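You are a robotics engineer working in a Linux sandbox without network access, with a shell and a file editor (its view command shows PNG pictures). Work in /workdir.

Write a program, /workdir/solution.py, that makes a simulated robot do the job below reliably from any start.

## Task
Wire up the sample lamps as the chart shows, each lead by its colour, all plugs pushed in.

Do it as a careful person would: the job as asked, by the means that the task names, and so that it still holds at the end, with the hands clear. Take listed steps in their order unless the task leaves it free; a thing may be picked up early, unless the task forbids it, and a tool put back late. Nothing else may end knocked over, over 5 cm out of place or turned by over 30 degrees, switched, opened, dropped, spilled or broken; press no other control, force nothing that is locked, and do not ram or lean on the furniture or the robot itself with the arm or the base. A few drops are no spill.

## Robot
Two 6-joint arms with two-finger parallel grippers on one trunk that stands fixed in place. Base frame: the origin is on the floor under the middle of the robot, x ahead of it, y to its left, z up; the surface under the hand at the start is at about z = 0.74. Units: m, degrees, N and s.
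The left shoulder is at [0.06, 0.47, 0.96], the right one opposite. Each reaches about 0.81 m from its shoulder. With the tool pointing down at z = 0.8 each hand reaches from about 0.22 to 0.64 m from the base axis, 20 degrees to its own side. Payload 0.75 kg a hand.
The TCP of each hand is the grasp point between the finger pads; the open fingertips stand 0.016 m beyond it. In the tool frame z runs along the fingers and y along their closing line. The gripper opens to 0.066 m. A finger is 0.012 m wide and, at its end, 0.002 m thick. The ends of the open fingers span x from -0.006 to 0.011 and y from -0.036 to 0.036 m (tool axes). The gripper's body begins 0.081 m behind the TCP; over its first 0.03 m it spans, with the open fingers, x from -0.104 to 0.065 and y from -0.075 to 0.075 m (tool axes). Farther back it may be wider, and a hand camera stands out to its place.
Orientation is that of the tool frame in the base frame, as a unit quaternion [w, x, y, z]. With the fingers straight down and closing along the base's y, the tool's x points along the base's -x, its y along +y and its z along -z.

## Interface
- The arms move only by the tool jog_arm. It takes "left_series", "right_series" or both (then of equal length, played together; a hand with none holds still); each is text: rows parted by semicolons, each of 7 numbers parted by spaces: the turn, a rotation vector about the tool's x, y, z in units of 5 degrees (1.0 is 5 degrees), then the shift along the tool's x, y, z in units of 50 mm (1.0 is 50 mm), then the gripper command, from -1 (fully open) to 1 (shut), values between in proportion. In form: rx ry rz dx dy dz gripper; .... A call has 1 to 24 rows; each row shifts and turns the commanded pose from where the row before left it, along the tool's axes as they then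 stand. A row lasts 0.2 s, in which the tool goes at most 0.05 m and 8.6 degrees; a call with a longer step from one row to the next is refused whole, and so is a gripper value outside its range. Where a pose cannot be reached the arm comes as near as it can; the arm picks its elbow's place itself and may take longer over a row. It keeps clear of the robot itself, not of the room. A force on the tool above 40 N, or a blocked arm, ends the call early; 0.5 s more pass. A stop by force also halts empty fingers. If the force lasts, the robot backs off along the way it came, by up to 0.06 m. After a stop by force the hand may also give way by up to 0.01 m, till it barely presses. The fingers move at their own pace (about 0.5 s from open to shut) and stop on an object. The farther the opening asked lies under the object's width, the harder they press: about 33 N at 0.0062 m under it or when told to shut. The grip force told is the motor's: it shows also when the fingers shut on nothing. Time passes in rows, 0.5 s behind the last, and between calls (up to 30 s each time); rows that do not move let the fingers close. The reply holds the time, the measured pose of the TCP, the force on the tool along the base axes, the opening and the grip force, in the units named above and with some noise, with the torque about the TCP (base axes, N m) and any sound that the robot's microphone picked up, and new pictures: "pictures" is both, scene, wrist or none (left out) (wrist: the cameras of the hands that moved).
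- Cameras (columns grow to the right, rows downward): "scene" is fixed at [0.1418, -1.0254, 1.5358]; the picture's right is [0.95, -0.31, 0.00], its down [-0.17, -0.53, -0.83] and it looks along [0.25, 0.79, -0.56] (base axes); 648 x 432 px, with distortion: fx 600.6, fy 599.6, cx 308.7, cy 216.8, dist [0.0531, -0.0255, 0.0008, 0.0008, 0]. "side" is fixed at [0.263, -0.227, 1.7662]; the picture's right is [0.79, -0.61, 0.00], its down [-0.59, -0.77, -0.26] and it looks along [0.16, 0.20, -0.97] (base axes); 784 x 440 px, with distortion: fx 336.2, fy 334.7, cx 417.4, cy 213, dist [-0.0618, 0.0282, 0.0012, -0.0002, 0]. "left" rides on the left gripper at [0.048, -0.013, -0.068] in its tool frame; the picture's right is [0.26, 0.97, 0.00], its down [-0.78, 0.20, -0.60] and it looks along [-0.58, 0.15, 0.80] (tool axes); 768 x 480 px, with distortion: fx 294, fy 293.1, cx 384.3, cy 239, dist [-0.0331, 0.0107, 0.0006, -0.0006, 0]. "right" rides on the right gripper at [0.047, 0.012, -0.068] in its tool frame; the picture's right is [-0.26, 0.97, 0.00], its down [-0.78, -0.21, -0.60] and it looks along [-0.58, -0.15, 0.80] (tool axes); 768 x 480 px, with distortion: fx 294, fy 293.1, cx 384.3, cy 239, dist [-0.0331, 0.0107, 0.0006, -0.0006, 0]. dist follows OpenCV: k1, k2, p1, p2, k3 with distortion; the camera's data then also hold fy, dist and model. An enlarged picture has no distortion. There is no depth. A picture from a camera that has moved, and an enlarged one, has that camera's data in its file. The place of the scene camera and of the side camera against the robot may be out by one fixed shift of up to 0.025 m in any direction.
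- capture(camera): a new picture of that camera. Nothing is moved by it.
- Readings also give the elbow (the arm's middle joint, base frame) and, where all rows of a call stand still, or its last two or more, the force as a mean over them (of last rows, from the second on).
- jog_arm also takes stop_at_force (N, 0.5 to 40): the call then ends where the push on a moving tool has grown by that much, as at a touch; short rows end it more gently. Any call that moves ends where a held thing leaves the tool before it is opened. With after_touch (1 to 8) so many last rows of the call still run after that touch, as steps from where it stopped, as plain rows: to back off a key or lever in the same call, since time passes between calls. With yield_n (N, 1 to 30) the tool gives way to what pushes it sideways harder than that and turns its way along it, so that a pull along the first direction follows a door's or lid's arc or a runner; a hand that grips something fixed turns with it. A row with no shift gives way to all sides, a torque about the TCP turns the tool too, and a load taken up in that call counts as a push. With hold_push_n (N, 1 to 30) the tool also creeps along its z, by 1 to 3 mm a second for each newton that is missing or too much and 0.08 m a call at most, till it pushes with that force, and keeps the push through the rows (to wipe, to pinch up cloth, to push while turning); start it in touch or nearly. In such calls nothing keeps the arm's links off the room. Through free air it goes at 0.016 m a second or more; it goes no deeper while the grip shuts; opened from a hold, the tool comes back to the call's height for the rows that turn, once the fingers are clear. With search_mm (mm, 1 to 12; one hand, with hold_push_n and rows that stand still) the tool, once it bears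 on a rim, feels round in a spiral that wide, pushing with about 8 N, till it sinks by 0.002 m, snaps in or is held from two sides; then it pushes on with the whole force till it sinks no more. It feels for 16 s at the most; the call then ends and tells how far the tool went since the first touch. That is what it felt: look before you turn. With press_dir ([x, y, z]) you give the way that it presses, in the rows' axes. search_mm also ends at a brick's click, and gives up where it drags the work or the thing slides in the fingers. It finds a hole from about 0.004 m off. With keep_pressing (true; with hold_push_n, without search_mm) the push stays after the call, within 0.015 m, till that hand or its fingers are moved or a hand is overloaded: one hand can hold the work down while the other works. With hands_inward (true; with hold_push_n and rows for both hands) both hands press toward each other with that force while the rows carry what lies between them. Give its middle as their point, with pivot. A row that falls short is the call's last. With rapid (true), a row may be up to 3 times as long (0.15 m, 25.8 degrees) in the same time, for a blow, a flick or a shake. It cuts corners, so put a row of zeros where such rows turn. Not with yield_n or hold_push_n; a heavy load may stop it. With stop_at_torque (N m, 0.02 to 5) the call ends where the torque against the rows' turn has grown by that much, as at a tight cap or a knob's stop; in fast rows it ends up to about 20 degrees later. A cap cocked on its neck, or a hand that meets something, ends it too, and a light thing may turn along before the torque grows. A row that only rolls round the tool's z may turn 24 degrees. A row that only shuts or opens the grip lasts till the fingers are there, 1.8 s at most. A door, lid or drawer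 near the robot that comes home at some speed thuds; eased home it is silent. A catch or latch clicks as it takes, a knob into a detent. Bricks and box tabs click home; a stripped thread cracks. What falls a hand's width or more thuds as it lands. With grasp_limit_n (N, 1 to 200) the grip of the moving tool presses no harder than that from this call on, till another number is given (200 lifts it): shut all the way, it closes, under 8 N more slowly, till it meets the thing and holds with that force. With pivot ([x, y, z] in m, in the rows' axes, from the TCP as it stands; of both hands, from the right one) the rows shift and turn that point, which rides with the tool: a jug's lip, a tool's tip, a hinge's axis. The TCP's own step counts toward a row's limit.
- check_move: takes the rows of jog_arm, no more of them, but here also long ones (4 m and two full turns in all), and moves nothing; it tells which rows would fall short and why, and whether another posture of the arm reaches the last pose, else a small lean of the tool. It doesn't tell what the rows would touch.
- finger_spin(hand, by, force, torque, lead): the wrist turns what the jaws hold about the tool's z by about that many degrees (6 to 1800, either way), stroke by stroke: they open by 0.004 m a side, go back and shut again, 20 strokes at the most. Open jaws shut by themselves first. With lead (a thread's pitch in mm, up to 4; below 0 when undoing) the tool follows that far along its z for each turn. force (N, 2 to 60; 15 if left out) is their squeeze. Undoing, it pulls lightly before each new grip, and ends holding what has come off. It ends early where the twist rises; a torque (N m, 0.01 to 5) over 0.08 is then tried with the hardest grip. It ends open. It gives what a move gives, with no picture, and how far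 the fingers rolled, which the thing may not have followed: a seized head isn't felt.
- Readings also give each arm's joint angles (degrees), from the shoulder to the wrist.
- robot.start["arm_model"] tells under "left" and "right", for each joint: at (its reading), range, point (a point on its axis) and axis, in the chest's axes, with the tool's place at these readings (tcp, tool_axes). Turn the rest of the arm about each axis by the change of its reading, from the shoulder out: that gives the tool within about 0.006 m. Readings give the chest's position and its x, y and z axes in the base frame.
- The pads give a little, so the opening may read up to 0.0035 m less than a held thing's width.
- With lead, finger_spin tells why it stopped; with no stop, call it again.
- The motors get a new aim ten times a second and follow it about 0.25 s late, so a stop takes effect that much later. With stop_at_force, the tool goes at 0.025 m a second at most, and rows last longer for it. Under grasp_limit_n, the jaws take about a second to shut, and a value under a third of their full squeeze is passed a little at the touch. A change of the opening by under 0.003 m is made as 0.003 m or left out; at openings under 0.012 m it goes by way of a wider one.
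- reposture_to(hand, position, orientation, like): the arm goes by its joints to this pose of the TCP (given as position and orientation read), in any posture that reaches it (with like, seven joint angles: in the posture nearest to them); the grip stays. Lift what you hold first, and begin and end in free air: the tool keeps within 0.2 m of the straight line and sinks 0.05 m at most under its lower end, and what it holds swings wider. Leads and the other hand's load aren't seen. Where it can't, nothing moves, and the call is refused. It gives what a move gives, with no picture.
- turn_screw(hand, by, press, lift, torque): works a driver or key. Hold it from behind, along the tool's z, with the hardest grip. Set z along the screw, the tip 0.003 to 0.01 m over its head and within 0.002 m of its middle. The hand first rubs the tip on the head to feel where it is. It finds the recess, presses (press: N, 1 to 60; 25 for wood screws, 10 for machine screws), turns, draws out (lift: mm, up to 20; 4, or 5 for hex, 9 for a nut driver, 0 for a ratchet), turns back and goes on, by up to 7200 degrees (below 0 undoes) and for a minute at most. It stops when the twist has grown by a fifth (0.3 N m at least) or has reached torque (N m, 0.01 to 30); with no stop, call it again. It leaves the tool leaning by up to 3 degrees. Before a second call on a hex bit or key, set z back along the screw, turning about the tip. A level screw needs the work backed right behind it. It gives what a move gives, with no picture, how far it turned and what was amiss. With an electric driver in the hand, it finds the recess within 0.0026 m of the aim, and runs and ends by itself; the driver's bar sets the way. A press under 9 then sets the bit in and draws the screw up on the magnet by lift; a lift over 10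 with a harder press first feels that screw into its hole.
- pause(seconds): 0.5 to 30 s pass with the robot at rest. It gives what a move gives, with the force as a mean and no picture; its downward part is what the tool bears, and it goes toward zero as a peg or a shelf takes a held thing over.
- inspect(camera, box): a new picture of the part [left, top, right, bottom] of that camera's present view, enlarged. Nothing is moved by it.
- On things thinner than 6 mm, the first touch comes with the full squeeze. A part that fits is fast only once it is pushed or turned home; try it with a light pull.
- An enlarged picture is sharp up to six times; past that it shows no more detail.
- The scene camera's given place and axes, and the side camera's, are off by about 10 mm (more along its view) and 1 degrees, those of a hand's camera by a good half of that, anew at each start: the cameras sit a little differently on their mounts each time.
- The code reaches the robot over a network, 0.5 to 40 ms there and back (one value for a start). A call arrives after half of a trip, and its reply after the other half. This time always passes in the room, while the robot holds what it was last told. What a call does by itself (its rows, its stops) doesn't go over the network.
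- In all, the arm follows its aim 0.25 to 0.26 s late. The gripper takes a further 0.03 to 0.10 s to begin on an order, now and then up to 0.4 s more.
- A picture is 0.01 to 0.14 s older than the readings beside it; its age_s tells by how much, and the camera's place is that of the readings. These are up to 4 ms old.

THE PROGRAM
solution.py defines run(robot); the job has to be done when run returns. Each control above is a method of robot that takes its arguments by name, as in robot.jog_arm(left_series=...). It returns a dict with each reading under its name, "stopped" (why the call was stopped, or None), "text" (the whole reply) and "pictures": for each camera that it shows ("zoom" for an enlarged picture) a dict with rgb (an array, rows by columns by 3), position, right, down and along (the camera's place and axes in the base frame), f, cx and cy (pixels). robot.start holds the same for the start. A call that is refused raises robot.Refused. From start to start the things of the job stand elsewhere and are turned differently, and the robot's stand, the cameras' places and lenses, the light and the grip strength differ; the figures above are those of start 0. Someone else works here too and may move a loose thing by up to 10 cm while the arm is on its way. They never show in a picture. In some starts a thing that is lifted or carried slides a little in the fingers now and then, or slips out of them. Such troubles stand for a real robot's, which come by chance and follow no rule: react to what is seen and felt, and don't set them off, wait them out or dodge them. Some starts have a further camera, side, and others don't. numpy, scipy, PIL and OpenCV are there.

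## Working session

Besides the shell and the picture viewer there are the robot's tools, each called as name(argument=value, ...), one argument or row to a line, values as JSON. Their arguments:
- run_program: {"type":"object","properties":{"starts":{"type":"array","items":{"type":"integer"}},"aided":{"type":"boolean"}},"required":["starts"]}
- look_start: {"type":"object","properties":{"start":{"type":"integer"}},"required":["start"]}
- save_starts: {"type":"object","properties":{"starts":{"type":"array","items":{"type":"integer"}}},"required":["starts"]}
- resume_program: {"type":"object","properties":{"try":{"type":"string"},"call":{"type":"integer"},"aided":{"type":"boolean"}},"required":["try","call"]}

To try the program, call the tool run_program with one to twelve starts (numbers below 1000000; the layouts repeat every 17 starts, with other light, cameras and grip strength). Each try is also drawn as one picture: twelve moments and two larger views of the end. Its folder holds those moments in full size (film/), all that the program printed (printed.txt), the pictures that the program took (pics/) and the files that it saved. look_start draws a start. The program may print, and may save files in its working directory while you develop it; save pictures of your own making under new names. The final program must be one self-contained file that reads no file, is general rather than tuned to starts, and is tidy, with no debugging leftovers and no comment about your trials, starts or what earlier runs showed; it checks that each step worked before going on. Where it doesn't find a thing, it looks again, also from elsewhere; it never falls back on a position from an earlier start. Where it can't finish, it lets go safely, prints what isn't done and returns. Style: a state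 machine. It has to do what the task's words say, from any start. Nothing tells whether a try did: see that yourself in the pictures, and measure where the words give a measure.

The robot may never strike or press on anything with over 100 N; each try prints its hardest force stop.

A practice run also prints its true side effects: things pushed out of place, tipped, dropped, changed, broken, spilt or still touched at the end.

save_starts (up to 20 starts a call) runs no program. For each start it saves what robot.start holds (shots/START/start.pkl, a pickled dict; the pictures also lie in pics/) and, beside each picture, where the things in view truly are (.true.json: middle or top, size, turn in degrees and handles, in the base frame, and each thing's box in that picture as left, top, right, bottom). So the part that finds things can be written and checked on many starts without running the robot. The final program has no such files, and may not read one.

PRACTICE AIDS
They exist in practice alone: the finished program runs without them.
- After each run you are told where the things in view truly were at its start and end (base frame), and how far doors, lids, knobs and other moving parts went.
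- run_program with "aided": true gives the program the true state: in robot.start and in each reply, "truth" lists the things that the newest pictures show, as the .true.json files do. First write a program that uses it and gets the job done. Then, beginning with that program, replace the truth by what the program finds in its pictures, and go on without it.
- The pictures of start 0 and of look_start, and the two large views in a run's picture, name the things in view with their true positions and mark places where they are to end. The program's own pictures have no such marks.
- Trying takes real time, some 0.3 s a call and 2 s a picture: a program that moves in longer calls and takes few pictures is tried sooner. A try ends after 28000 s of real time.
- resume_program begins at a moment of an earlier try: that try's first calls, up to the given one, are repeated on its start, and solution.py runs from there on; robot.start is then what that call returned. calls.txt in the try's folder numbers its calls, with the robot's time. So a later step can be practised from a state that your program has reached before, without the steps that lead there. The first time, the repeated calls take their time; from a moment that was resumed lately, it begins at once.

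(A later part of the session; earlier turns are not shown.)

run_program(
  starts=[0],
)

```text
start 0: the program ran to its end; ended at 241 s after 262 calls; force stops 2, the hardest at 40 N; side effects: ag green lead b is still touched; picture: runs/009_start0/film.png
truly, at the start (base frame, m): red lead middle [0.329, 0.059, 0.742]; red plug middle [0.402, 0.14, 0.747], turned -56.0 degrees; red plug middle [0.432, 0.098, 0.747], turned -55.0 degrees; orange lead middle [0.326, 0.353, 0.742]; orange plug middle [0.429, 0.391, 0.747], turned -83.0 degrees; orange plug middle [0.435, 0.34, 0.747], turned -83.0 degrees; blue lead middle [0.294, -0.078, 0.742]; blue plug middle [0.403, -0.062, 0.747], turned -96.0 degrees; blue plug middle [0.397, -0.114, 0.747], turned -96.0 degrees; green lead middle [0.319, -0.197, 0.742]; green plug middle [0.422, -0.158, 0.747], turned -83.0 degrees; green plug middle [0.428, -0.21, 0.747], turned -83.0 degrees; yellow lead middle [0.355, -0.379, 0.742]; yellow plug middle [0.45, -0.323, 0.747], turned -73.0 degrees; yellow plug middle [0.465, -0.373, 0.747], turned -73.0 degrees; purple lead middle [0.31, 0.011, 0.744]
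truly, at the end (base frame, m): red lead middle [0.329, 0.059, 0.742]; red plug middle [0.402, 0.14, 0.747], turned -56.0 degrees; red plug middle [0.432, 0.098, 0.747], turned -55.0 degrees; orange lead middle [0.326, 0.353, 0.742]; orange plug middle [0.429, 0.391, 0.747], turned -83.0 degrees; orange plug middle [0.435, 0.34, 0.747], turned -83.0 degrees; blue lead middle [0.294, -0.078, 0.742]; blue plug middle [0.403, -0.062, 0.747], turned -96.0 degrees; blue plug middle [0.397, -0.114, 0.747], turned -96.0 degrees; green lead middle [0.353, -0.273, 0.744]; green plug middle [0.424, -0.16, 0.747], turned -50.0 degrees; green plug middle [0.469, -0.319, 0.764], turned -90.0 degrees; yellow lead middle [0.355, -0.379, 0.742]; yellow plug middle [0.45, -0.323, 0.747], turned -73.0 degrees; yellow plug middle [0.465, -0.373, 0.747], turned -73.0 degrees; purple lead middle [0.31, 0.011, 0.744]
.74] [-21.6, -9.2, 9.7]  
  cmd 11 pin [ 5.77 -0.44 -2.03] [-24.9, -10.8, 11.4]  
  cmd 13 pin [ 7.26 -0.62 -2.14] [-21.6, -6.9, 11.7]  
  cmd 15 pin [ 9.68 -0.53 -1.73] [-21.8, -8.9, 10.5]  
  cmd 17 pin [ 9.98 -0.44 -1.85] [-26.2, -9.7, 12.1]  
inhand out [-0.06 -0.02  0.08] [ 0.02 -0.21 -0.2 ] 0.7281553398058253
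OFFSET -0.003 0
  cmd -3 pin [-5.1  -3.37 -0.76] [-9.6, -3.8, 2.7]  
  cmd -1 pin [-3.2  -4.18 -0.96] [-11.2, -3.3, 1.6]  
  cmd 1 pin [-0.69 -3.36 -0.64] [-10.7, -4.4, 2.8]  
  cmd 3 pin [ 0.88 -2.74 -1.19] [-12.4, -1.8, 2.2]  
  cmd 5 pin [ 1.28 -2.43 -1.78] [-13.7, -2.9, 4.5]  
  cmd 7 pin [ 3.34 -1.04 -2.09] [-17.3, -3.5, 6.9]  
  cmd 9 pin [ 3.64 -0.9  -1.79] [-17.5, -3.0, 6.7]  
  cmd 11 pin [ 4.52 -0.98 -1.64] [-20.6, -3.3, 8.3]  
  cmd 13 pin [ 5.57 -0.99 -1.89] [-24.0, -4.4, 10.8]  
  cmd 15 pin [ 8.59 -1.1  -1.82] [-21.4, -3.6, 10.6]  
  cmd 17 pin [ 9.84 -0.91 -1.99] [-27.7, -5.6, 11.0]  
inhand out [ 0.05  0.03 -0.01] [-0.08 -0.11  0.41] 0.7281553398058253
OFFSET 0 0.003
  cmd -3 pin [-4.21  0.6   1.52] [-10.1, -3.4, 2.7]  
  cmd -1 pin [-2.31 -0.07  1.83] [-9.5, -2.6, 3.2]  
  cmd 1 pin [-0.02  0.44  2.13] [-11.3, -4.1, 2.6]  
  cmd 3 pin [0.74 0.12 0.52] [-11.5, -3.7, 2.3]  
  cmd 5 pin [ 1.32 -0.04 -0.14] [-13.8, -3.4, 2.8]  
  cmd 7 pin [ 2.31 -0.44 -0.68] [-16.4, -4.8, 3.9]  
  cmd 9 pin [ 3.15 -0.42 -0.94] [-18.4, -4.1, 5.7]  
  cmd 11 pin [ 4.69 -0.64 -0.71] [-20.4, -5.5, 7.4]  
  cmd 13 pin [ 6.04 -0.56 -0.68] [-25.9, -7.8, 10.9]  
  cmd 15 pin [ 9.65 -0.44 -0.62] [-23.1, -7.0, 8.4]  
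  cmd 17 pin [10.03 -0.5  -0.71] [-24.2, -7.8, 9.2]  
inhand out [-0.08 -0.   -0.08] [ 0.07  2.08 -0.13] 0.7128712871287128
OFFSET 0 -0.003
  cmd -3 pin [-4.76 -0.58 -3.41] [-8.9, -2.8, 3.5]  
  cmd -1 pin [-2.09 -0.24 -2.96] [-10.2, -3.2, 3.3]  
  cmd 1 pin [-0.3  -0.46 -3.66] [-9.6, -4.6, 2.4]  
  cmd 3 pin [ 1.2  -0.65 -2.8 ] [-11.4, -4.8, 3.8]  
  cmd 5 pin [ 2.79 -0.63 -3.04] [-15.7, -4.5, 5.7]  
  cmd 7 pin [ 4.11 -0.57 -3.13] [-19.6, -5.3, 8.9]  
  cmd 9 pin [ 4.56 -0.54 -2.85] [-24.4, -8.1, 11.5]  
  cmd 11 pin [ 5.07 -0.57 -3.54] [-28.7, -8.4, 14.8]  
  cmd 13 pin [ 5.34 -0.39 -4.24] [-32.0, -8.2, 15.1]  
  cmd 15 pin [ 5.71 -0.61 -5.34] [-32.1, -8.7, 15.3]  
  cmd 17 pin [ 6.05 -0.6  -6.61] [-1.1, 1.1, 7.0] stopped in row 1 (right hand): the force on the tool passed its limit at 40 N (the readings are from after the stop); the commanded pose is now the measured one 
inhand out [-0.95  0.01  1.05] [-0.04 -6.27 -0.1 ] 0.7264150943396226
```

```bash
cd /workdir/runs/009_start0/ && tail -n +9 printed.txt | head -105 | cut -c1-150
```

```text
18.3 move [ 476.63 -323.42  767.5 ] err [-1.79 -1.55 -1.97] [ 0.06  0.62 -0.06] F [-4.1, -2.3, -1.9] 0.0128 32.9  
19.6   fix [ 478.99 -320.38  769.57] err [0.58 1.49 0.1 ] [ 0.3  -0.08 -0.  ] F [-2.4, -0.9, -1.3] 0.0128 33.1  
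21.1   fix [ 480.35 -322.3   770.03] err [ 1.93 -0.43  0.57] [ 0.02 -0.55 -0.29] F [2.9, 2.5, -1.1] 0.0128 33.0  
22.4   fix [ 477.3  -322.35  769.13] err [-1.11 -0.48 -0.33] [-0.1   0.39  0.14] F [-2.7, -1.9, -0.1] 0.0128 32.9  
23.8   fix [ 478.91 -320.62  768.68] err [ 0.5   1.25 -0.79] [ 0.03 -0.08  0.17] F [2.9, 2.5, -0.4] 0.0128 33.3  
25.1   fix [ 477.78 -321.93  769.17] err [-0.63 -0.06 -0.3 ] [-0.15  0.16 -0.11] F [-1.2, 0.2, -2.7] 0.0128 32.7  
inhand front [1.22 0.57 0.79] [ 0.17  1.03 -0.39] 0.7021276595744681
calls 15
OFFSET 0 0
  cmd -3 pin [-3.04 -0.35 -0.44] [-9.6, -3.9, 3.3]  
  cmd -1 pin [-1.15 -0.54 -0.24] [-9.4, -3.8, 2.6]  
  cmd 1 pin [ 0.55 -1.03 -0.48] [-8.9, -4.8, 5.0]  
  cmd 3 pin [ 1.37 -0.12 -1.57] [-12.5, -4.3, 2.6]  
  cmd 5 pin [ 2.75 -0.47 -1.67] [-12.4, -3.2, 4.3]  
  cmd 7 pin [ 4.06 -0.46 -1.81] [-16.0, -5.6, 6.5]  
  cmd 9 pin [ 5.23 -0.36 -1.97] [-21.1, -7.4, 9.6]  
  cmd 11 pin [ 5.72 -0.38 -2.03] [-25.9, -8.4, 12.8]  
  cmd 13 pin [ 6.09 -0.32 -2.34] [-28.8, -8.8, 14.2]  
  cmd 15 pin [ 6.44 -0.32 -3.41] [-33.3, -9.1, 17.1]  
  cmd 17 pin [ 6.48 -0.28 -3.84] [-1.9, 1.5, 6.5] stopped in row 1 (right hand): the force on the tool passed its limit at 40 N (the readings are from
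inhand in [-0.97 -0.03  0.34] [ 0.26 -5.83 -0.9 ] 0.7281553398058253
  pull 9 pin [ 6.54 -0.32 -4.02] [-3.5, 1.7, 10.5]  
  pull 6 pin [ 6.23 -0.23 -3.62] [9.7, 3.3, -4.4]  
  pull 3 pin [ 5.82 -0.21 -3.59] [20.4, 4.9, -12.4]  
  pull -0 pin [-0.46 -0.98 -4.46] [10.0, 2.2, -6.3]  
  pull -3 pin [-2.85 -0.24 -5.31] [9.9, 3.6, -7.2]  
  pull -6 pin [-6.16  0.78 -4.92] [9.2, 3.1, -7.3]  
  pull -9 pin [-9.64 -0.02 -5.28] [7.6, 3.9, -8.4]  
  pull -12 pin [-12.1   -0.47  -5.17] [10.4, 3.4, -7.2]  
  pull -15 pin [-15.4    0.02  -5.07] [10.2, 4.1, -6.5]  
inhand out [-0.71 -0.04  0.14] [ 0.05 -4.26 -0.74] 0.71
OFFSET 0.0015 0
  cmd -3 pin [-5.47  1.5  -1.04] [-9.3, -4.0, 2.3]  
  cmd -1 pin [-3.16  1.38 -0.73] [-9.9, -3.3, 2.6]  
  cmd 1 pin [-0.99  1.47 -0.98] [-10.1, -3.2, 2.9]  
  cmd 3 pin [ 0.97  1.32 -1.45] [-10.8, -3.9, 2.8]  
  cmd 5 pin [ 2.36 -0.6  -1.95] [-14.3, -5.3, 4.3]  
  cmd 7 pin [ 3.34 -0.59 -1.84] [-18.3, -7.7, 10.5]  
  cmd 9 pin [ 4.81 -0.47 -2.05] [-19.0, -4.8, 9.3]  
  cmd 11 pin [ 5.53 -0.56 -1.94] [-25.0, -8.5, 11.7]  
  cmd 13 pin [ 6.01 -0.49 -2.09] [-29.3, -8.9, 12.9]  
  cmd 15 pin [ 6.58 -0.22 -2.9 ] [-32.7, -9.7, 15.5]  
  cmd 17 pin [ 6.75 -0.19 -3.55] [-33.9, -9.0, 15.9]  
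inhand out [-0.25 -0.02  0.19] [ 0.03 -2.33 -0.01] 0.7307692307692307
OFFSET -0.0015 0
  cmd -3 pin [-3.98 -1.89 -0.33] [-10.1, -3.3, 2.9]  
  cmd -1 pin [-2.18 -2.49 -1.23] [-10.8, -3.7, 2.8]  
  cmd 1 pin [ 0.02 -1.77 -0.72] [-10.0, -3.7, 2.4]  
  cmd 3 pin [ 0.45 -0.87 -1.64] [-11.1, -3.4, 2.5]  
  cmd 5 pin [ 2.03 -0.77 -1.59] [-14.7, -2.6, 4.2]  
  cmd 7 pin [ 3.3  -0.91 -1.79] [-16.5, -4.3, 5.3]  
  cmd 9 pin [ 4.02 -0.89 -1.62] [-19.0, -5.9, 8.7]  
  cmd 11 pin [ 5.31 -0.8  -1.93] [-23.1, -5.0, 10.6]  
  cmd 13 pin [ 6.07 -0.95 -1.91] [-25.9, -5.7, 9.8]  
  cmd 15 pin [ 8.03 -0.77 -1.74] [-21.5, -4.8, 9.5]  
  cmd 17 pin [10.04 -0.98 -1.92] [-26.7, -4.4, 12.2]  
inhand out [-0.    0.01 -0.05] [ 0.01 -0.08  0.18] 0.7307692307692307
OFFSET 0 0.0015
  cmd -3 pin [-3.99  0.59  1.46] [-9.9, -4.0, 2.2]  
  cmd -1 pin [-0.79 -0.34  1.67] [-9.9, -3.5, 3.2]  
  cmd 1 pin [0.42 0.22 1.08] [-11.2, -4.6, 2.4]  
  cmd 3 pin [0.98 0.19 0.38] [-11.0, -3.7, 2.5]  
  cmd 5 pin [ 1.74 -0.6  -0.54] [-14.1, -4.4, 2.4]  
  cmd 7 pin [ 3.67 -0.47 -0.6 ] [-17.8, -4.5, 4.5]  
  cmd 9 pin [ 4.65 -0.51 -0.71] [-21.5, -7.1, 6.9]  
  cmd 11 pin [ 5.72 -0.7  -0.88] [-24.7, -7.4, 9.2]  
  cmd 13 pin [ 5.88 -0.73 -0.92] [-26.1, -6.1, 10.3]  
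  cmd 15 pin [ 9.85 -0.66 -0.93] [-24.5, -8.1, 10.3]  
  cmd 17 pin [10.   -0.56 -1.15] [-25.8, -6.7, 11.2]  
inhand out [-0.02 -0.   -0.14] [ 0.12  1.62 -0.06] 0.72
OFFSET 0 -0.0015
  cmd -3 pin [-4.29 -1.15 -2.23] [-10.3, -3.9, 2.2]  
  cmd -1 pin [-1.69 -0.52 -2.37] [-8.2, -3.1, 2.8]  
  cmd 1 pin [-0.14 -0.72 -1.99] [-10.1, -4.6, 2.5]  
  cmd 3 pin [ 1.33 -0.64 -1.59] [-12.2, -2.8, 4.2]  
  cmd 5 pin [ 2.93 -0.46 -1.75] [-15.5, -5.1, 6.4]  
  cmd 7 pin [ 3.26 -0.43 -1.81] [-17.8, -5.4, 9.3]  
  cmd 9 pin [ 4.56 -0.7  -1.81] [-19.2, -5.4, 10.3]  
  cmd 11 pin [ 5.88 -0.49 -1.95] [-24.6, -7.6, 11.0]  
  cmd 13 pin [ 8.17 -0.72 -1.73] [-19.9, -5.2, 12.0]  
  cmd 15 pin [ 9.81 -0.5  -2.15] [-25.9, -7.3, 12.8]  
  cmd 17 pin [ 9.9  -0.51 -2.2 ] [-30.6, -9.0, 16.5]  
inhand out [-0.01 -0.    0.02] [-0.08 -0.27 -0.  ] 0.7227722772277227
OFFSET 0.003 0
  cmd -3 pin [-5.14  2.59 -1.05] [-9.3, -4.3, 3.5]  
  cmd -1 pin [-2.74  2.33 -1.34] [-9.6, -2.0, 3.0]  
  cmd 1 pin [-0.85  2.44 -0.84] [-10.6, -4.2, 2.5]  
  cmd 3 pin [ 0.53  2.2  -0.59] [-11.0, -3.0, 3.8]  
  cmd 5 pin [ 2.2  -0.68 -2.14] [-13.8, -5.5, 6.2]  
  cmd 7 pin [ 3.1  -0.39 -1.84] [-19.4, -9.1, 7.9]  
  cmd 9 pin [ 4.76 -0.35 -1.74] [-21.6, -9.2, 9.7]  
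  cmd 11 pin [ 5.77 -0.44 -2.03] [-24.9, -10.8, 11.4]  
  cmd 13 pin [ 7.26 -0.62 -2.14] [-21.6, -6.9, 11.7]  
  cmd 15 pin [ 9.68 -0.53 -1.73] [-21.8, -8.9, 10.5]  
  cmd 17 pin [ 9.98 -0.44 -1.85] [-26.2, -9.7, 12.1]  
inhand out [-0.06 -0.02  0.08] [ 0.02 -0.21 -0.2 ] 0.7281553398058253
OFFSET -0.003 0
  cmd -3 pin [-5.1  -3.37 -0.76] [-9.6, -3.8, 2.7]  
  cmd -1 pin [-3.2  -4.18 -0.96] [-11.2, -3.3, 1.6]  
  cmd 1 pin [-0.69 -3.36 -0.64] [-10.7, -4.4, 2.8]  
  cmd 3 pin [ 0.88 -2.74 -1.19] [-12.4, -1.8, 2.2]  
  cmd 5 pin [ 1.28 -2.43 -1.78] [-13.7, -2.9, 4.5]  
  cmd 7 pin [ 3.34 -1.04 -2.09] [-17.3, -3.5, 6.9]  
  cmd 9 pin [ 3.64 -0.9  -1.79] [-17.5, -3.0, 6.7]  
  cmd 11 pin [ 4.52 -0.98 -1.64] [-20.6, -3.3, 8.3]  
```

```bash
cd /workdir && ls && ls dev runs && cat dev/arm1.py && cat dev/vis1.py
```

```text
dev
pics
runs
shots
solution.py
start0
v
dev:
arm1.py
ba.py
base.py
e1.py
e2.py
e3.py
e4.py
e5.py
e6.py
e7.py
fing.py
fit.py
geo.py
geo2.py
kin.py
mont.py
t1.py
t2.py
t3.py
vis1.py

runs:
002_start9
003_start0
004_start0
004_start1
005_start0
006_start0
007_start0
008_start0
009_start0
import numpy as np, pickle, cv2
from scipy.spatial.transform import Rotation as Rot
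np.set_printoptions(precision=2, suppress=True, linewidth=180)
LOG=[]
IDX=[0,1,3,4,5,6]
def rotm(v):
    a=np.linalg.norm(v)
    if a<1e-12: return np.eye(3)
    k=np.asarray(v)/a;K=np.array([[0,-k[2],k[1]],[k[2],0,-k[0]],[-k[1],k[0],0]])
    return np.eye(3)+np.sin(a)*K+(1-np.cos(a))*K@K
def rotv(R): return Rot.from_matrix(R).as_rotvec()
def frame(R=np.eye(3),p=(0,0,0)):
    T=np.eye(4);T[:3,:3]=R;T[:3,3]=p;return T
inv=np.linalg.inv
def tool(p,yaw,pitch,roll=0):
    return frame(rotm([0,0,np.radians(yaw)])@rotm([np.radians(roll),0,0])@rotm([0,-np.radians(pitch),0])@np.diag([-1.,1,-1]),p)
class Kin:
    def __init__(s,start,h):
        m=start['arm_model'][h];c=np.array([0,0,0.96])
        s.q0=np.radians(np.array(m['at'])[IDX]);s.pt=np.array(m['point'])[IDX]+c
        s.ax=np.array(m['axis'])[IDX];s.ax/=np.linalg.norm(s.ax,axis=1)[:,None]
        s.T0=frame(Rot.from_matrix(np.array(m['tool_axes']).T).as_matrix(),np.array(m['tcp'])+c)
        s.rng=np.radians(np.array(m['range'])[IDX])
    def fk(s,q,jac=False):
        T=np.eye(4);P=[];A=[]
        for j in range(6):
            P.append(T[:3,:3]@s.pt[j]+T[:3,3]);A.append(T[:3,:3]@s.ax[j])
            M=rotm(s.ax[j]*(q[j]-s.q0[j]));T=T@frame(M,s.pt[j]-M@s.pt[j])
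        T=T@s.T0
        if not jac: return T
        A=np.array(A);return T,np.vstack([np.cross(A,T[:3,3]-np.array(P)).T,A.T])
    def ik(s,T,q):
        q=q.copy()
        for _ in range(40):
            B,J=s.fk(q,True)
            e=np.r_[T[:3,3]-B[:3,3],rotv(T[:3,:3]@B[:3,:3].T)]
            if np.abs(e).max()<1e-6: break
            d=np.linalg.solve(J.T@J+1e-6*np.eye(6),J.T@e);q+=d*min(1,0.3/np.abs(d).max())
        return q
BAND=np.radians([0.16,1.15,0.42,0.2,0.28,0.25])
class Arm:
    def __init__(s,robot,h,start,off=np.zeros(6),tip=(0.0035,0,0.016)):
        s.robot=robot;s.h=h;s.k=Kin(start,h);s.off=np.radians(off);s.tip=frame(p=tip);s.g=-1
        s.read(robot.start);s.qc=s.q.copy()
    def read(s,r):
        s.r=r;w,x,y,z=r[s.h+'_orientation'];s.Tr=frame(Rot.from_quat([x,y,z,w]).as_matrix(),r[s.h+'_position'])
        s.q=s.k.ik(s.Tr,np.radians(np.array(r[s.h+'_joint angles'])[IDX]))
        s.T=s.k.fk(s.q+s.off)@s.tip
    def jog(s,qs,tag='',grips=None,**kw):
        T=s.k.fk(s.qc);rows=[]
        for i,q in enumerate(qs):
            N=s.k.fk(q);D=inv(T)@N;T=N
            rows.append(list(np.degrees(rotv(D[:3,:3]))/5)+list(D[:3,3]/0.05)+[s.g if grips is None else grips[i]])
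        for k in range(0,len(rows),24):
            r=s.robot.jog_arm(**{s.h+'_series':'; '.join(' '.join(f'{v:.5f}' for v in r) for r in rows[k:k+24])},**kw)
        s.qc=qs[-1].copy();s.read(r);LOG.append((tag,r,s.T.copy()))
        return r
    def path(s,T,step,turn):
        rv=rotv(s.T[:3,:3].T@T[:3,:3]);d=T[:3,3]-s.T[:3,3]
        n=max(1,int(np.ceil(max(np.linalg.norm(d)/step,np.degrees(np.linalg.norm(rv))/turn))))
        q=s.q+s.off;out=[]
        for i in range(1,n+1):
            q=s.k.ik(frame(s.T[:3,:3]@rotm(rv*i/n),s.T[:3,3]+d*i/n)@inv(s.tip),q);out.append(q-s.off)
        return out
    def move(s,T,step=0.025,turn=5,relax=True,tag='move',**kw):
        P=s.path(T,step,turn);prev=s.q;qs=[];q0=s.q
        for q in P:
            dq=q-prev;sg=np.sign(dq)*(np.abs(dq)>np.radians(0.03 if len(P)==1 else 0.005));qs.append(q+sg*BAND);prev=q
        if relax: qs+=[qs[-1]]*2+[P[-1]]
        r=s.jog(qs,tag,**kw)
        s.show(tag,T)
        if relax and not r['stopped']:
            moved=(np.abs(s.q-q0)>np.radians(0.1))&(sg!=0)
            s.qc=s.qc+np.where(moved,0.6*(s.q-P[-1]),0)
        return r
    def show(s,tag,T=None):
        T=s.T if T is None else T;r=s.r;h=s.h
        print(f"{r['time_s']:.1f} {tag}",s.T[:3,3]*1000,'err',(s.T[:3,3]-T[:3,3])*1000,np.degrees(rotv(s.T[:3,:3]@T[:3,:3].T)),'F',r.get(h+'_mean force',r[h+'_wrist_force']),r[h+'_finger_gap'],r[h+'_grasp_force'],r['stopped'] or '',{k:v for k,v in r.items() if not k.startswith(('left_','right_','chest','time','text','stopped','pictures','truth')) and 'allow' not in k} or '')
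    def settle(s,T,tol=0.0005,n=5,**kw):
        s.move(T,**kw)
        for _ in range(n):
            if np.linalg.norm(s.T[:3,3]-T[:3,3])<tol: break
            s.move(T,tag='  fix')
    def grip(s,gap,**kw):
        s.g=float(np.clip(1-gap/0.033,-1,1));s.jog([s.qc]*3,'grip',**kw);s.show('grip')
    def zoom(s,box,cam=None,tag='zoom'):
        r=s.robot.inspect(camera=cam or s.h,box=[int(b) for b in box]);LOG.append((tag,r,s.T.copy()));return r['pictures']['zoom']
def pix(c,X):
    d=np.array(X)-c['position'];z=d@c['along'];return np.array([c['f']*(d@c['right'])/z+c['cx'],c['f']*(d@c['down'])/z+c['cy']])
def dump(): pickle.dump(LOG,open('log.pkl','wb'))
class View:
    def __init__(s,pic,T):
        s.rgb=pic['rgb'];s.T=T;s.f=pic['f'];s.fy=pic.get('fy',pic['f']);s.c=np.array([pic['cx'],pic['cy']]);s.dist=pic.get('dist',np.zeros(5))
    def project(s,X):
        c=(X-s.T[:3,3])@s.T[:3,:3];z=np.maximum(c[...,2],1e-3);x=c[...,0]/z;y=c[...,1]/z
        k1,k2,p1,p2,_=s.dist;r=x*x+y*y;g=1+k1*r+k2*r*r
        return np.stack([s.f*(x*g+2*p1*x*y+p2*(r+2*x*x)),s.fy*(y*g+p1*(r+2*y*y)+2*p2*x*y)],-1)+s.c
def sample(im,uv,border=0):
    uv=uv.astype(np.float32);return cv2.remap(im,uv[...,0],uv[...,1],cv2.INTER_LINEAR,borderValue=border)
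def campose(p): return frame(Rot.from_matrix(np.array([p['right'],p['down'],p['along']]).T).as_matrix(),p['position'])
def app(T,X): return X@T[:3,:3].T+T[:3,3]
def _body(r=0.0015):
    d=np.array([(a,b,c) for a in range(4) for b in range(4) for c in range(4) if max(a,b,c)==3],float);d/=np.linalg.norm(d,axis=1)[:,None]
    return np.vstack([(np.array([0.014,0.007,0.007])-r+r*d)*[a,b,c] for a in (1,-1) for b in (1,-1) for c in (1,-1)])
def _ring(x,r):
    a=np.linspace(0,2*np.pi,24,endpoint=False);return np.c_[np.full(24,x),r*np.cos(a),r*np.sin(a)]
BODY=_body();BOOT=np.vstack([_ring(-0.014,0.0042),_ring(-0.025,0.0029)]);CORD=np.vstack([_ring(-0.0249,0.0026),_ring(-0.04,0.004)])
def outline(view,T,step=0.0008):
    parts=[BODY,BOOT,CORD];uv=[view.project(app(T,P)).astype(np.float32) for P in parts]
    idx=[cv2.convexHull(u,returnPoints=False).ravel() for u in uv];hull=[u[i] for u,i in zip(uv,idx)]
    scale=view.f/np.linalg.norm(T[:3,3]-view.T[:3,3]);X=[];N=[]
    for k in (0,1):
        h=np.vstack([hull[k],hull[k][:1]]);P=parts[k][np.r_[idx[k],idx[k][0]]]
        seg=np.diff(h,axis=0);ln=np.linalg.norm(seg,axis=1);cum=np.r_[0,np.cumsum(ln)]
        t=np.arange(0,cum[-1],step*scale);j=np.searchsorted(cum,t,'right')-1;a=((t-cum[j])/ln[j])[:,None]
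        p=h[j]+a*seg[j];n=np.c_[seg[j,1],-seg[j,0]]/ln[j,None]
        keep=[all(cv2.pointPolygonTest(hull[m],(float(u),float(v)),True)<-0.0006*scale for m in range(3) if m!=k) for u,v in p]
        X.append((P[j]+a*(P[j+1]-P[j]))[keep]);N.append(n[keep])
    return np.vstack(X),np.vstack(N),scale
def twist(x): return frame(rotm(x[3:]),x[:3])
def fit_plug(view,T0,sig,member,reach=(0.004,0.003,0.002,0.0012,0.0008,0.0006)):
    x=np.zeros(6);im=cv2.GaussianBlur(view.rgb.astype(np.float32),(0,0),0.8)
    for rc in reach:
        X,N,scale=outline(view,T0@twist(x));uv=view.project(app(T0@twist(x),X))
        w=max(2.5,rc*scale);t=np.linspace(-w-2,w+2,int(4*w)+9)
        pts=uv[:,None]+t[None,:,None]*N[:,None]
        m=sample(member,pts);k=max(1,int(round(1.5/(t[1]-t[0]))))
        c=sample(im,pts)
        g=np.linalg.norm(c[:,2*k:]-c[:,:-2*k],axis=2)*np.clip(m[:,:-2*k]-m[:,2*k:],0,1);tt=t[k:-k]
        j=g.argmax(1);best=g.max(1);ww=np.clip(g-0.6*best[:,None],0,None)*(np.abs(tt-tt[j][:,None])<2.5);d=(ww*tt).sum(1)/(ww.sum(1)+1e-9)
        ok=best>5;tgt=uv+d[:,None]*N
        for _ in range(4):
            res=lambda y:((view.project(app(T0@twist(y),X))-tgt)*N).sum(1)/scale
            r=res(x);J=np.array([(res(x+1e-5*e)-r)/1e-5 for e in np.eye(6)]).T
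            W=ok/(1+(r/(0.25*rc))**2)/0.0004**2
            H=J.T@(J*W[:,None])+np.diag(1/sig**2);x=x-np.linalg.solve(H,J.T@(W*r)+x/sig**2)
    return T0@twist(x),np.mean(ok&(np.abs(res(x))<0.0003)),x,tgt[ok],view.project(app(T0@twist(x),X))
def green(rgb):
    c=rgb.astype(np.float32);return np.clip((c[...,1]-np.maximum(c[...,0],c[...,2]))/(c[...,1]+5)/0.3,0,1)
def draw(view,tgt,uv):
    im=view.rgb[...,::-1].copy()
    for p in tgt: cv2.circle(im,(int(round(p[0])),int(round(p[1]))),1,(0,0,255),-1)
    for p in uv: cv2.circle(im,(int(round(p[0])),int(round(p[1]))),0,(255,255,255),-1)
    return im[::-1,::-1]
```

```bash
cd /workdir && cat dev/e7.py && cat dev/mont.py && cat dev/ba.py
```

```text
S=pickle.load(open('/workdir/shots/0/start.pkl','rb'))
def setup(robot):
    A=Arm(robot,'right',S,[0.21,-0.2,-0.05,-2.02,-0.08,0.74])
    HE=inv(A.k.T0)@campose(S['pictures']['right'])
    A.HT=inv(A.tip)@frame(rotm(np.radians([0,0,0.22]))@HE[:3,:3],HE[:3,3]+np.array([-0.41,-6.43,-1.53])/1000)
    return A
def inhand(A,G,tag):
    p=A.zoom([296,130,504,260]);v=View(p,A.HT)
    P,qual,x,tgt,uv=fit_plug(v,G,np.array([0.004,0.002,0.004,0.03,0.1,0.03]),green(v.rgb))
    print('inhand',tag,x[:3]*1000,np.degrees(x[3:]),qual);cv2.imwrite(f'fit_{tag}.png',draw(v,tgt,uv));return P
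def side(A):
    u=pix(S['pictures']['scene'],A.T[:3,3]);A.zoom([u[0]-54,u[1]-36,u[0]+54,u[1]+36],'scene')
def run(robot):
    L=Arm(robot,'left',S);A=setup(robot)
    L.move(tool([0.3,0.40,1.0],0,20))
    P=frame(rotm([0,0,np.radians(6.9)]),[0.432,-0.2123,0.748])
    G=tool([-0.002,0,-0.003],0,25)
    A.g=0
    A.move(frame(p=[0,0,0.04])@P@G)
    A.move(frame(p=[0,0,0.008])@P@G,step=0.01)
    A.settle(P@G,tol=0.001,step=0.005)
    A.grip(0)
    Gh=inv(A.T)@P
    A.move(frame(p=[0,0,0.05])@P@G,step=0.01)
    So=frame(rotm([0,0,np.radians(-0.3)]),[0.5124,-0.3221,0.7721])
    A.move(So@frame(p=[-0.06,0,0.02])@inv(Gh))
    A.settle(So@frame(p=[-0.033,0,0])@inv(Gh),tol=0.0007)
    Gh=inhand(A,Gh,'front')
    print('calls',len(LOG))
    import io,contextlib
    for oy,oz in [(0,0),(0.0015,0),(-0.0015,0),(0,0.0015),(0,-0.0015),(0.003,0),(-0.003,0),(0,0.003),(0,-0.003)]:
        print('OFFSET',oy,oz)
        with contextlib.redirect_stdout(io.StringIO()):
            A.move(So@frame(p=[-0.036,oy,oz])@inv(Gh),step=0.004)
            A.settle(So@frame(p=[-0.030,oy,oz])@inv(Gh),tol=0.0005,step=0.004)
        for d in np.arange(-0.026,-0.004,0.002):
            with contextlib.redirect_stdout(io.StringIO()):
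                A.move(So@frame(p=[d,oy,oz])@inv(Gh),relax=False,step=0.02,tag=f'push {d:.3f}')
            print(f'  cmd {d*1000+23:.0f} pin',(inv(So)@A.T@Gh@[0.023,0,0,1])[:3]*1000,A.r['right_wrist_force'],A.r['stopped'] or '',[l for l in A.r['text'].split('\n') if 'sound' in l or 'click' in l] or '')
            if A.r['stopped']: A.qc=A.q.copy();break
        if oy==oz==0: side(A);inhand(A,Gh,'in')
        pin=inv(So)@A.T@Gh
        for d in np.arange(-0.014,-0.04,-0.003):
            with contextlib.redirect_stdout(io.StringIO()):
                A.move(So@frame(p=[d,pin[1,3],pin[2,3]])@inv(Gh),relax=False,step=0.03,tag=f'pull {d:.3f}')
            if oy==oz==0: print(f'  pull {d*1000+23:.0f} pin',(inv(So)@A.T@Gh@[0.023,0,0,1])[:3]*1000,A.r['right_wrist_force'],A.r['stopped'] or '',[l for l in A.r['text'].split('\n') if 'sound' in l or 'click' in l] or '')
        Gh=inhand(A,Gh,'out')
    dump()
import sys,cv2,numpy as np,os
def mont(files,out,cols=2,rot=True,scale=1.0,label=True):
    ims=[]
    for f in files:
        im=cv2.imread(f) if isinstance(f,str) else f
        if rot and isinstance(f,str) and 'scene' not in f and 'side' not in f: im=im[::-1,::-1].copy()
        if scale!=1: im=cv2.resize(im,None,fx=scale,fy=scale,interpolation=cv2.INTER_AREA)
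        if label and isinstance(f,str): cv2.putText(im,os.path.basename(f),(4,16),0,0.5,(0,255,255),1)
        ims.append(im)
    H=max(i.shape[0] for i in ims);W=max(i.shape[1] for i in ims)
    rows=(len(ims)+cols-1)//cols
    M=np.zeros((H*rows,W*cols,3),np.uint8)
    for k,i in enumerate(ims):
        M[k//cols*H:k//cols*H+i.shape[0],k%cols*W:k%cols*W+i.shape[1]]=i
    cv2.imwrite(out,M)
if __name__=='__main__':
    mont(sys.argv[4:],sys.argv[1],int(sys.argv[2]),scale=float(sys.argv[3]))
import pickle,sys,numpy as np,cv2,json,glob
from scipy.spatial.transform import Rotation as Rot
from scipy.optimize import least_squares
from scipy.sparse import lil_matrix
import scipy.sparse as sp, scipy.sparse.linalg as spl
run=sys.argv[1]
L=pickle.load(open(f'{run}/log.pkl','rb'))
V=[(e[1],e[4],e[4]['pictures'][e[1]],e[2],e[3]) for e in L if e[0]=='go' and e[4]['pictures']]
V=[v for v in V if v[1][v[0]+'_finger_gap']>0.064]
print(len(V))
masks={}
for h in ('left','right'):
    S=np.array([v[2]['rgb'].astype(np.float32).max(2) for v in V if v[0]==h])
    m=(np.percentile(S,90,axis=0)<125).astype(np.uint8)
    m=cv2.dilate(m,np.ones((9,9)));masks[h]=(1-m)*255
sift=cv2.SIFT_create(1500,contrastThreshold=0.02)
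F=[]
for h,r,p,_,_ in V:
    g=cv2.cvtColor(p['rgb'],cv2.COLOR_RGB2GRAY)
    k,d=sift.detectAndCompute(g,masks[h])
    K=np.array([[p['f'],0,p['cx']],[0,p['fy'],p['cy']],[0,0,1]])
    uv=np.array([a.pt for a in k])-0.25
    n=cv2.undistortPointsIter(uv.reshape(-1,1,2),K,np.array(p['dist']),None,None,(3,30,1e-9)).reshape(-1,2)
    d=np.sqrt(d/d.sum(1,keepdims=True))
    F.append((n,d.astype(np.float32)))
Rs=np.array([np.array([v[2]['right'],v[2]['down'],v[2]['along']]).T for v in V]);Rs=Rot.from_matrix(Rs).as_matrix()
Ps=np.array([v[2]['position'] for v in V])
par={}
def find(a):
    while par.setdefault(a,a)!=a:
        par[a]=par[par[a]];a=par[a]
    return a
bf=cv2.BFMatcher()
for i in range(len(V)):
    d=np.linalg.norm(Ps-Ps[i],axis=1)+0.2*np.linalg.norm(Rs[:,:,2]-Rs[i,:,2],axis=1)
    for j in np.argsort(d)[1:26]:
        if j<i and d[j]<np.sort(d)[10] and False: continue
        m=[a for a,b in bf.knnMatch(F[i][1],F[j][1],2) if a.distance<0.72*b.distance]
        if len(m)<15: continue
        a=F[i][0][[x.queryIdx for x in m]];b=F[j][0][[x.trainIdx for x in m]]
        E,inl=cv2.findEssentialMat(a,b,np.eye(3),cv2.RANSAC,0.999,0.7/294)
        if inl is None or inl.sum()<15: continue
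        for x,o in zip(m,inl.ravel()):
            if o: par[find((i,x.queryIdx))]=find((int(j),x.trainIdx))
T={}
for a in list(par): T.setdefault(find(a),[]).append(a)
T=[t for t in T.values() if len(t)>=4 and len({a[0] for a in t})==len(t)]
X=[];obs=[]
for t in T:
    A=np.zeros((3,3));b=np.zeros(3)
    for i,k in t:
        d=Rs[i]@np.r_[F[i][0][k],1];d/=np.linalg.norm(d);M=np.eye(3)-np.outer(d,d);A+=M;b+=M@Ps[i]
    if np.linalg.eigvalsh(A)[0]<0.004*len(t): continue
    x=np.linalg.solve(A,b)
    if not(0.35<x[0]<1.1 and 0.65<x[2]<1.2): continue
    if min((Rs[i].T@(x-Ps[i]))[2] for i,k in t)<0.04: continue
    for i,k in t: obs.append((i,len(X),*F[i][0][k]))
    X.append(x)
X=np.array(X);obs=np.array(obs);print(len(X),len(obs))
ci=obs[:,0].astype(int);pi=obs[:,1].astype(int);uv=obs[:,2:]
R=Rs.copy();P=Ps.copy();n=len(V)
def skew(v):
    z=np.zeros(len(v));return np.array([[z,-v[:,2],v[:,1]],[v[:,2],z,-v[:,0]],[-v[:,1],v[:,0],z]]).transpose(2,0,1)
for it in range(40):
    d=X[pi]-P[ci];c=np.einsum('nji,nj->ni',R[ci],d)
    r=(c[:,:2]/c[:,2:]-uv)*294
    e=np.linalg.norm(r,axis=1);s=max(0.5,8*0.8**it);w=np.sqrt(1/(1+(e/s)**2))/0.4*(c[:,2]>0.02)
    Jp=np.zeros((len(c),2,3));Jp[:,0,0]=Jp[:,1,1]=1/c[:,2];Jp[:,:,2]=-c[:,:2]/c[:,2:]**2;Jp*=294
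    JX=Jp@R[ci].transpose(0,2,1);JR=JX@skew(d)
    B=np.concatenate([JR,-JX,JX],2)*w[:,None,None]
    cols=np.concatenate([ci[:,None]*6+np.arange(6),6*n+pi[:,None]*3+np.arange(3)],1)
    J=sp.csr_matrix((B.ravel(),(np.repeat(np.arange(2*len(c)),9),np.repeat(cols[:,None],2,1).ravel())),shape=(2*len(c),6*n+3*len(X)))
    pw=np.r_[np.tile([1/0.05]*3+[1/0.01]*3,n),np.full(3*len(X),1.)]**2
    pr=np.r_[np.c_[Rot.from_matrix(R@Rs.transpose(0,2,1)).as_rotvec(),P-Ps].ravel(),np.zeros(3*len(X))]
    dx=spl.spsolve((J.T@J+sp.diags(pw+1)).tocsc(),-J.T@(r*w[:,None]).ravel()-pw*pr)
    D=dx[:6*n].reshape(n,6);R=Rot.from_rotvec(D[:,:3]).as_matrix()@R;P=P+D[:,3:];X=X+dx[6*n:].reshape(-1,3)
print('med err',np.median(e),np.mean(e<1))
cnt=np.bincount(ci[e<1],minlength=n)
for v in V: v[1]['pictures']={}
pickle.dump(dict(V=V,R=R,P=P,Rs=Rs,Ps=Ps,X=X,cnt=cnt),open(f'{run}/ba.pkl','wb'))
np.set_printoptions(precision=1,suppress=True)
for i in range(0,n,3): print(i,V[i][0],cnt[i],(P[i]-Ps[i])*1000,np.degrees(Rot.from_matrix(R[i]@Rs[i].T).as_rotvec()))
```

View /workdir/start0/pics/000_scene.png

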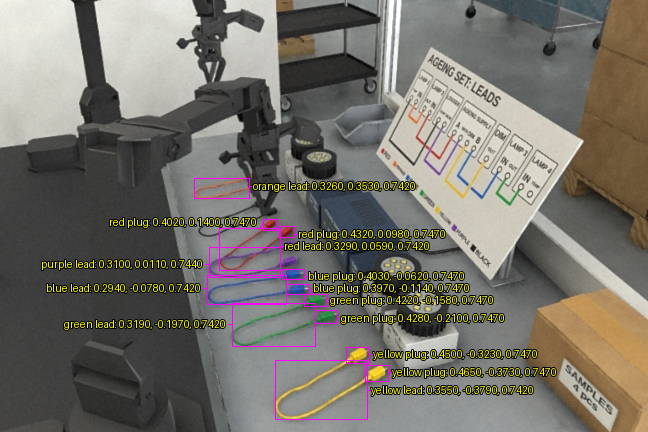

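```bash
cd /workdir && ls shots/0 shots/0/pics && ls runs/004_start0/pics | head -100 | tr '\n' ' ' && python3 dev/mont.py v/m1.png 2 1.0 shots/0/pics/*left.png shots/0/pics/*right.png shots/13/pics/*left.png shots/13/pics/*right.png && cat dev/e4.py | head -60
```

```text
shots/0:
pics
start.pkl

shots/0/pics:
000_left.json
000_left.png
000_left.true.json
000_right.json
000_right.png
000_right.true.json
000_scene.json
000_scene.png
000_scene.true.json
000_side.json
000_side.png
000_side.true.json
000_left.json 000_left.png 000_right.json 000_right.png 000_scene.json 000_scene.png 000_side.json 000_side.png 002_right.json 002_right.png 003_right.json 003_right.png 005_right.json 005_right.png 006_right.json 006_right.png 007_right.json 007_right.png 008_right.json 008_right.png 010_right.json 010_right.png 011_right.json 011_right.png 012_right.json 012_right.png 013_right.json 013_right.png 015_right.json 015_right.png 016_right.json 016_right.png 017_right.json 017_right.png 018_right.json 018_right.png 020_right.json 020_right.png 021_right.json 021_right.png 022_right.json 022_right.png 024_right.json 024_right.png 025_right.json 025_right.png 026_right.json 026_right.png 028_right.json 028_right.png 029_right.json 029_right.png 030_right.json 030_right.png 031_right.json 031_right.png 033_right.json 033_right.png 034_right.json 034_right.png 035_right.json 035_right.png 037_right.json 037_right.png 038_right.json 038_right.png 039_right.json 039_right.png 040_right.json 040_right.png 042_right.json 042_right.png 043_right.json 043_right.png 044_right.json 044_right.png 046_right.json 046_right.png 048_right.json 048_right.png 051_right.json 051_right.png 053_right.json 053_right.png 056_right.json 056_right.png 058_right.json 058_right.png 061_right.json 061_right.png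 062_right.json 062_right.png 063_right.json 063_right.png 065_right.json 065_right.png 066_right.json 066_right.png 067_right.json 067_right.png def insp(robot,cam,box):
    r=robot.inspect(camera=cam,box=[int(b) for b in box]);LOG.append(('insp',cam,r));return r
def pix(c,X):
    d=np.array(X)-c['position'];z=d@c['along'];return np.array([c['f']*(d@c['right'])/z+c['cx'],c['f']*(d@c['down'])/z+c['cy']])
def run(robot):
    L=Arm(robot,'left');A=Arm(robot,'right')
    L.go([0.3,0.40,1.0],ori(0,20))
    A.go([0.42,-0.30,0.80],ori(10,25),hold=2,pictures='both')
    sc=robot.start['pictures']['scene'];u=pix(sc,A.p+[-0.05,0,0.06])
    insp(robot,'scene',[u[0]-120,u[1]-80,u[0]+120,u[1]+80])
    insp(robot,'right',[256,100,576,300])
    A.g=0.55
    A.go(A.p,hold=4)
    insp(robot,'right',[320,140,448,220])
    A.g=1
    A.go(A.p,hold=4)
    insp(robot,'right',[320,140,448,220])
    u=pix(sc,A.p)
    insp(robot,'scene',[u[0]-54,u[1]-36,u[0]+54,u[1]+36])
    A.g=-1
    A.go([0.42,-0.30,0.85],ori(10,25))
    A.go([0.45,-0.33,0.85],ori(-80,5),hold=2,pictures='wrist')
    u=pix(sc,A.p+[-0.0,0,0.06])
    insp(robot,'scene',[u[0]-120,u[1]-80,u[0]+120,u[1]+80])
    dump()
```

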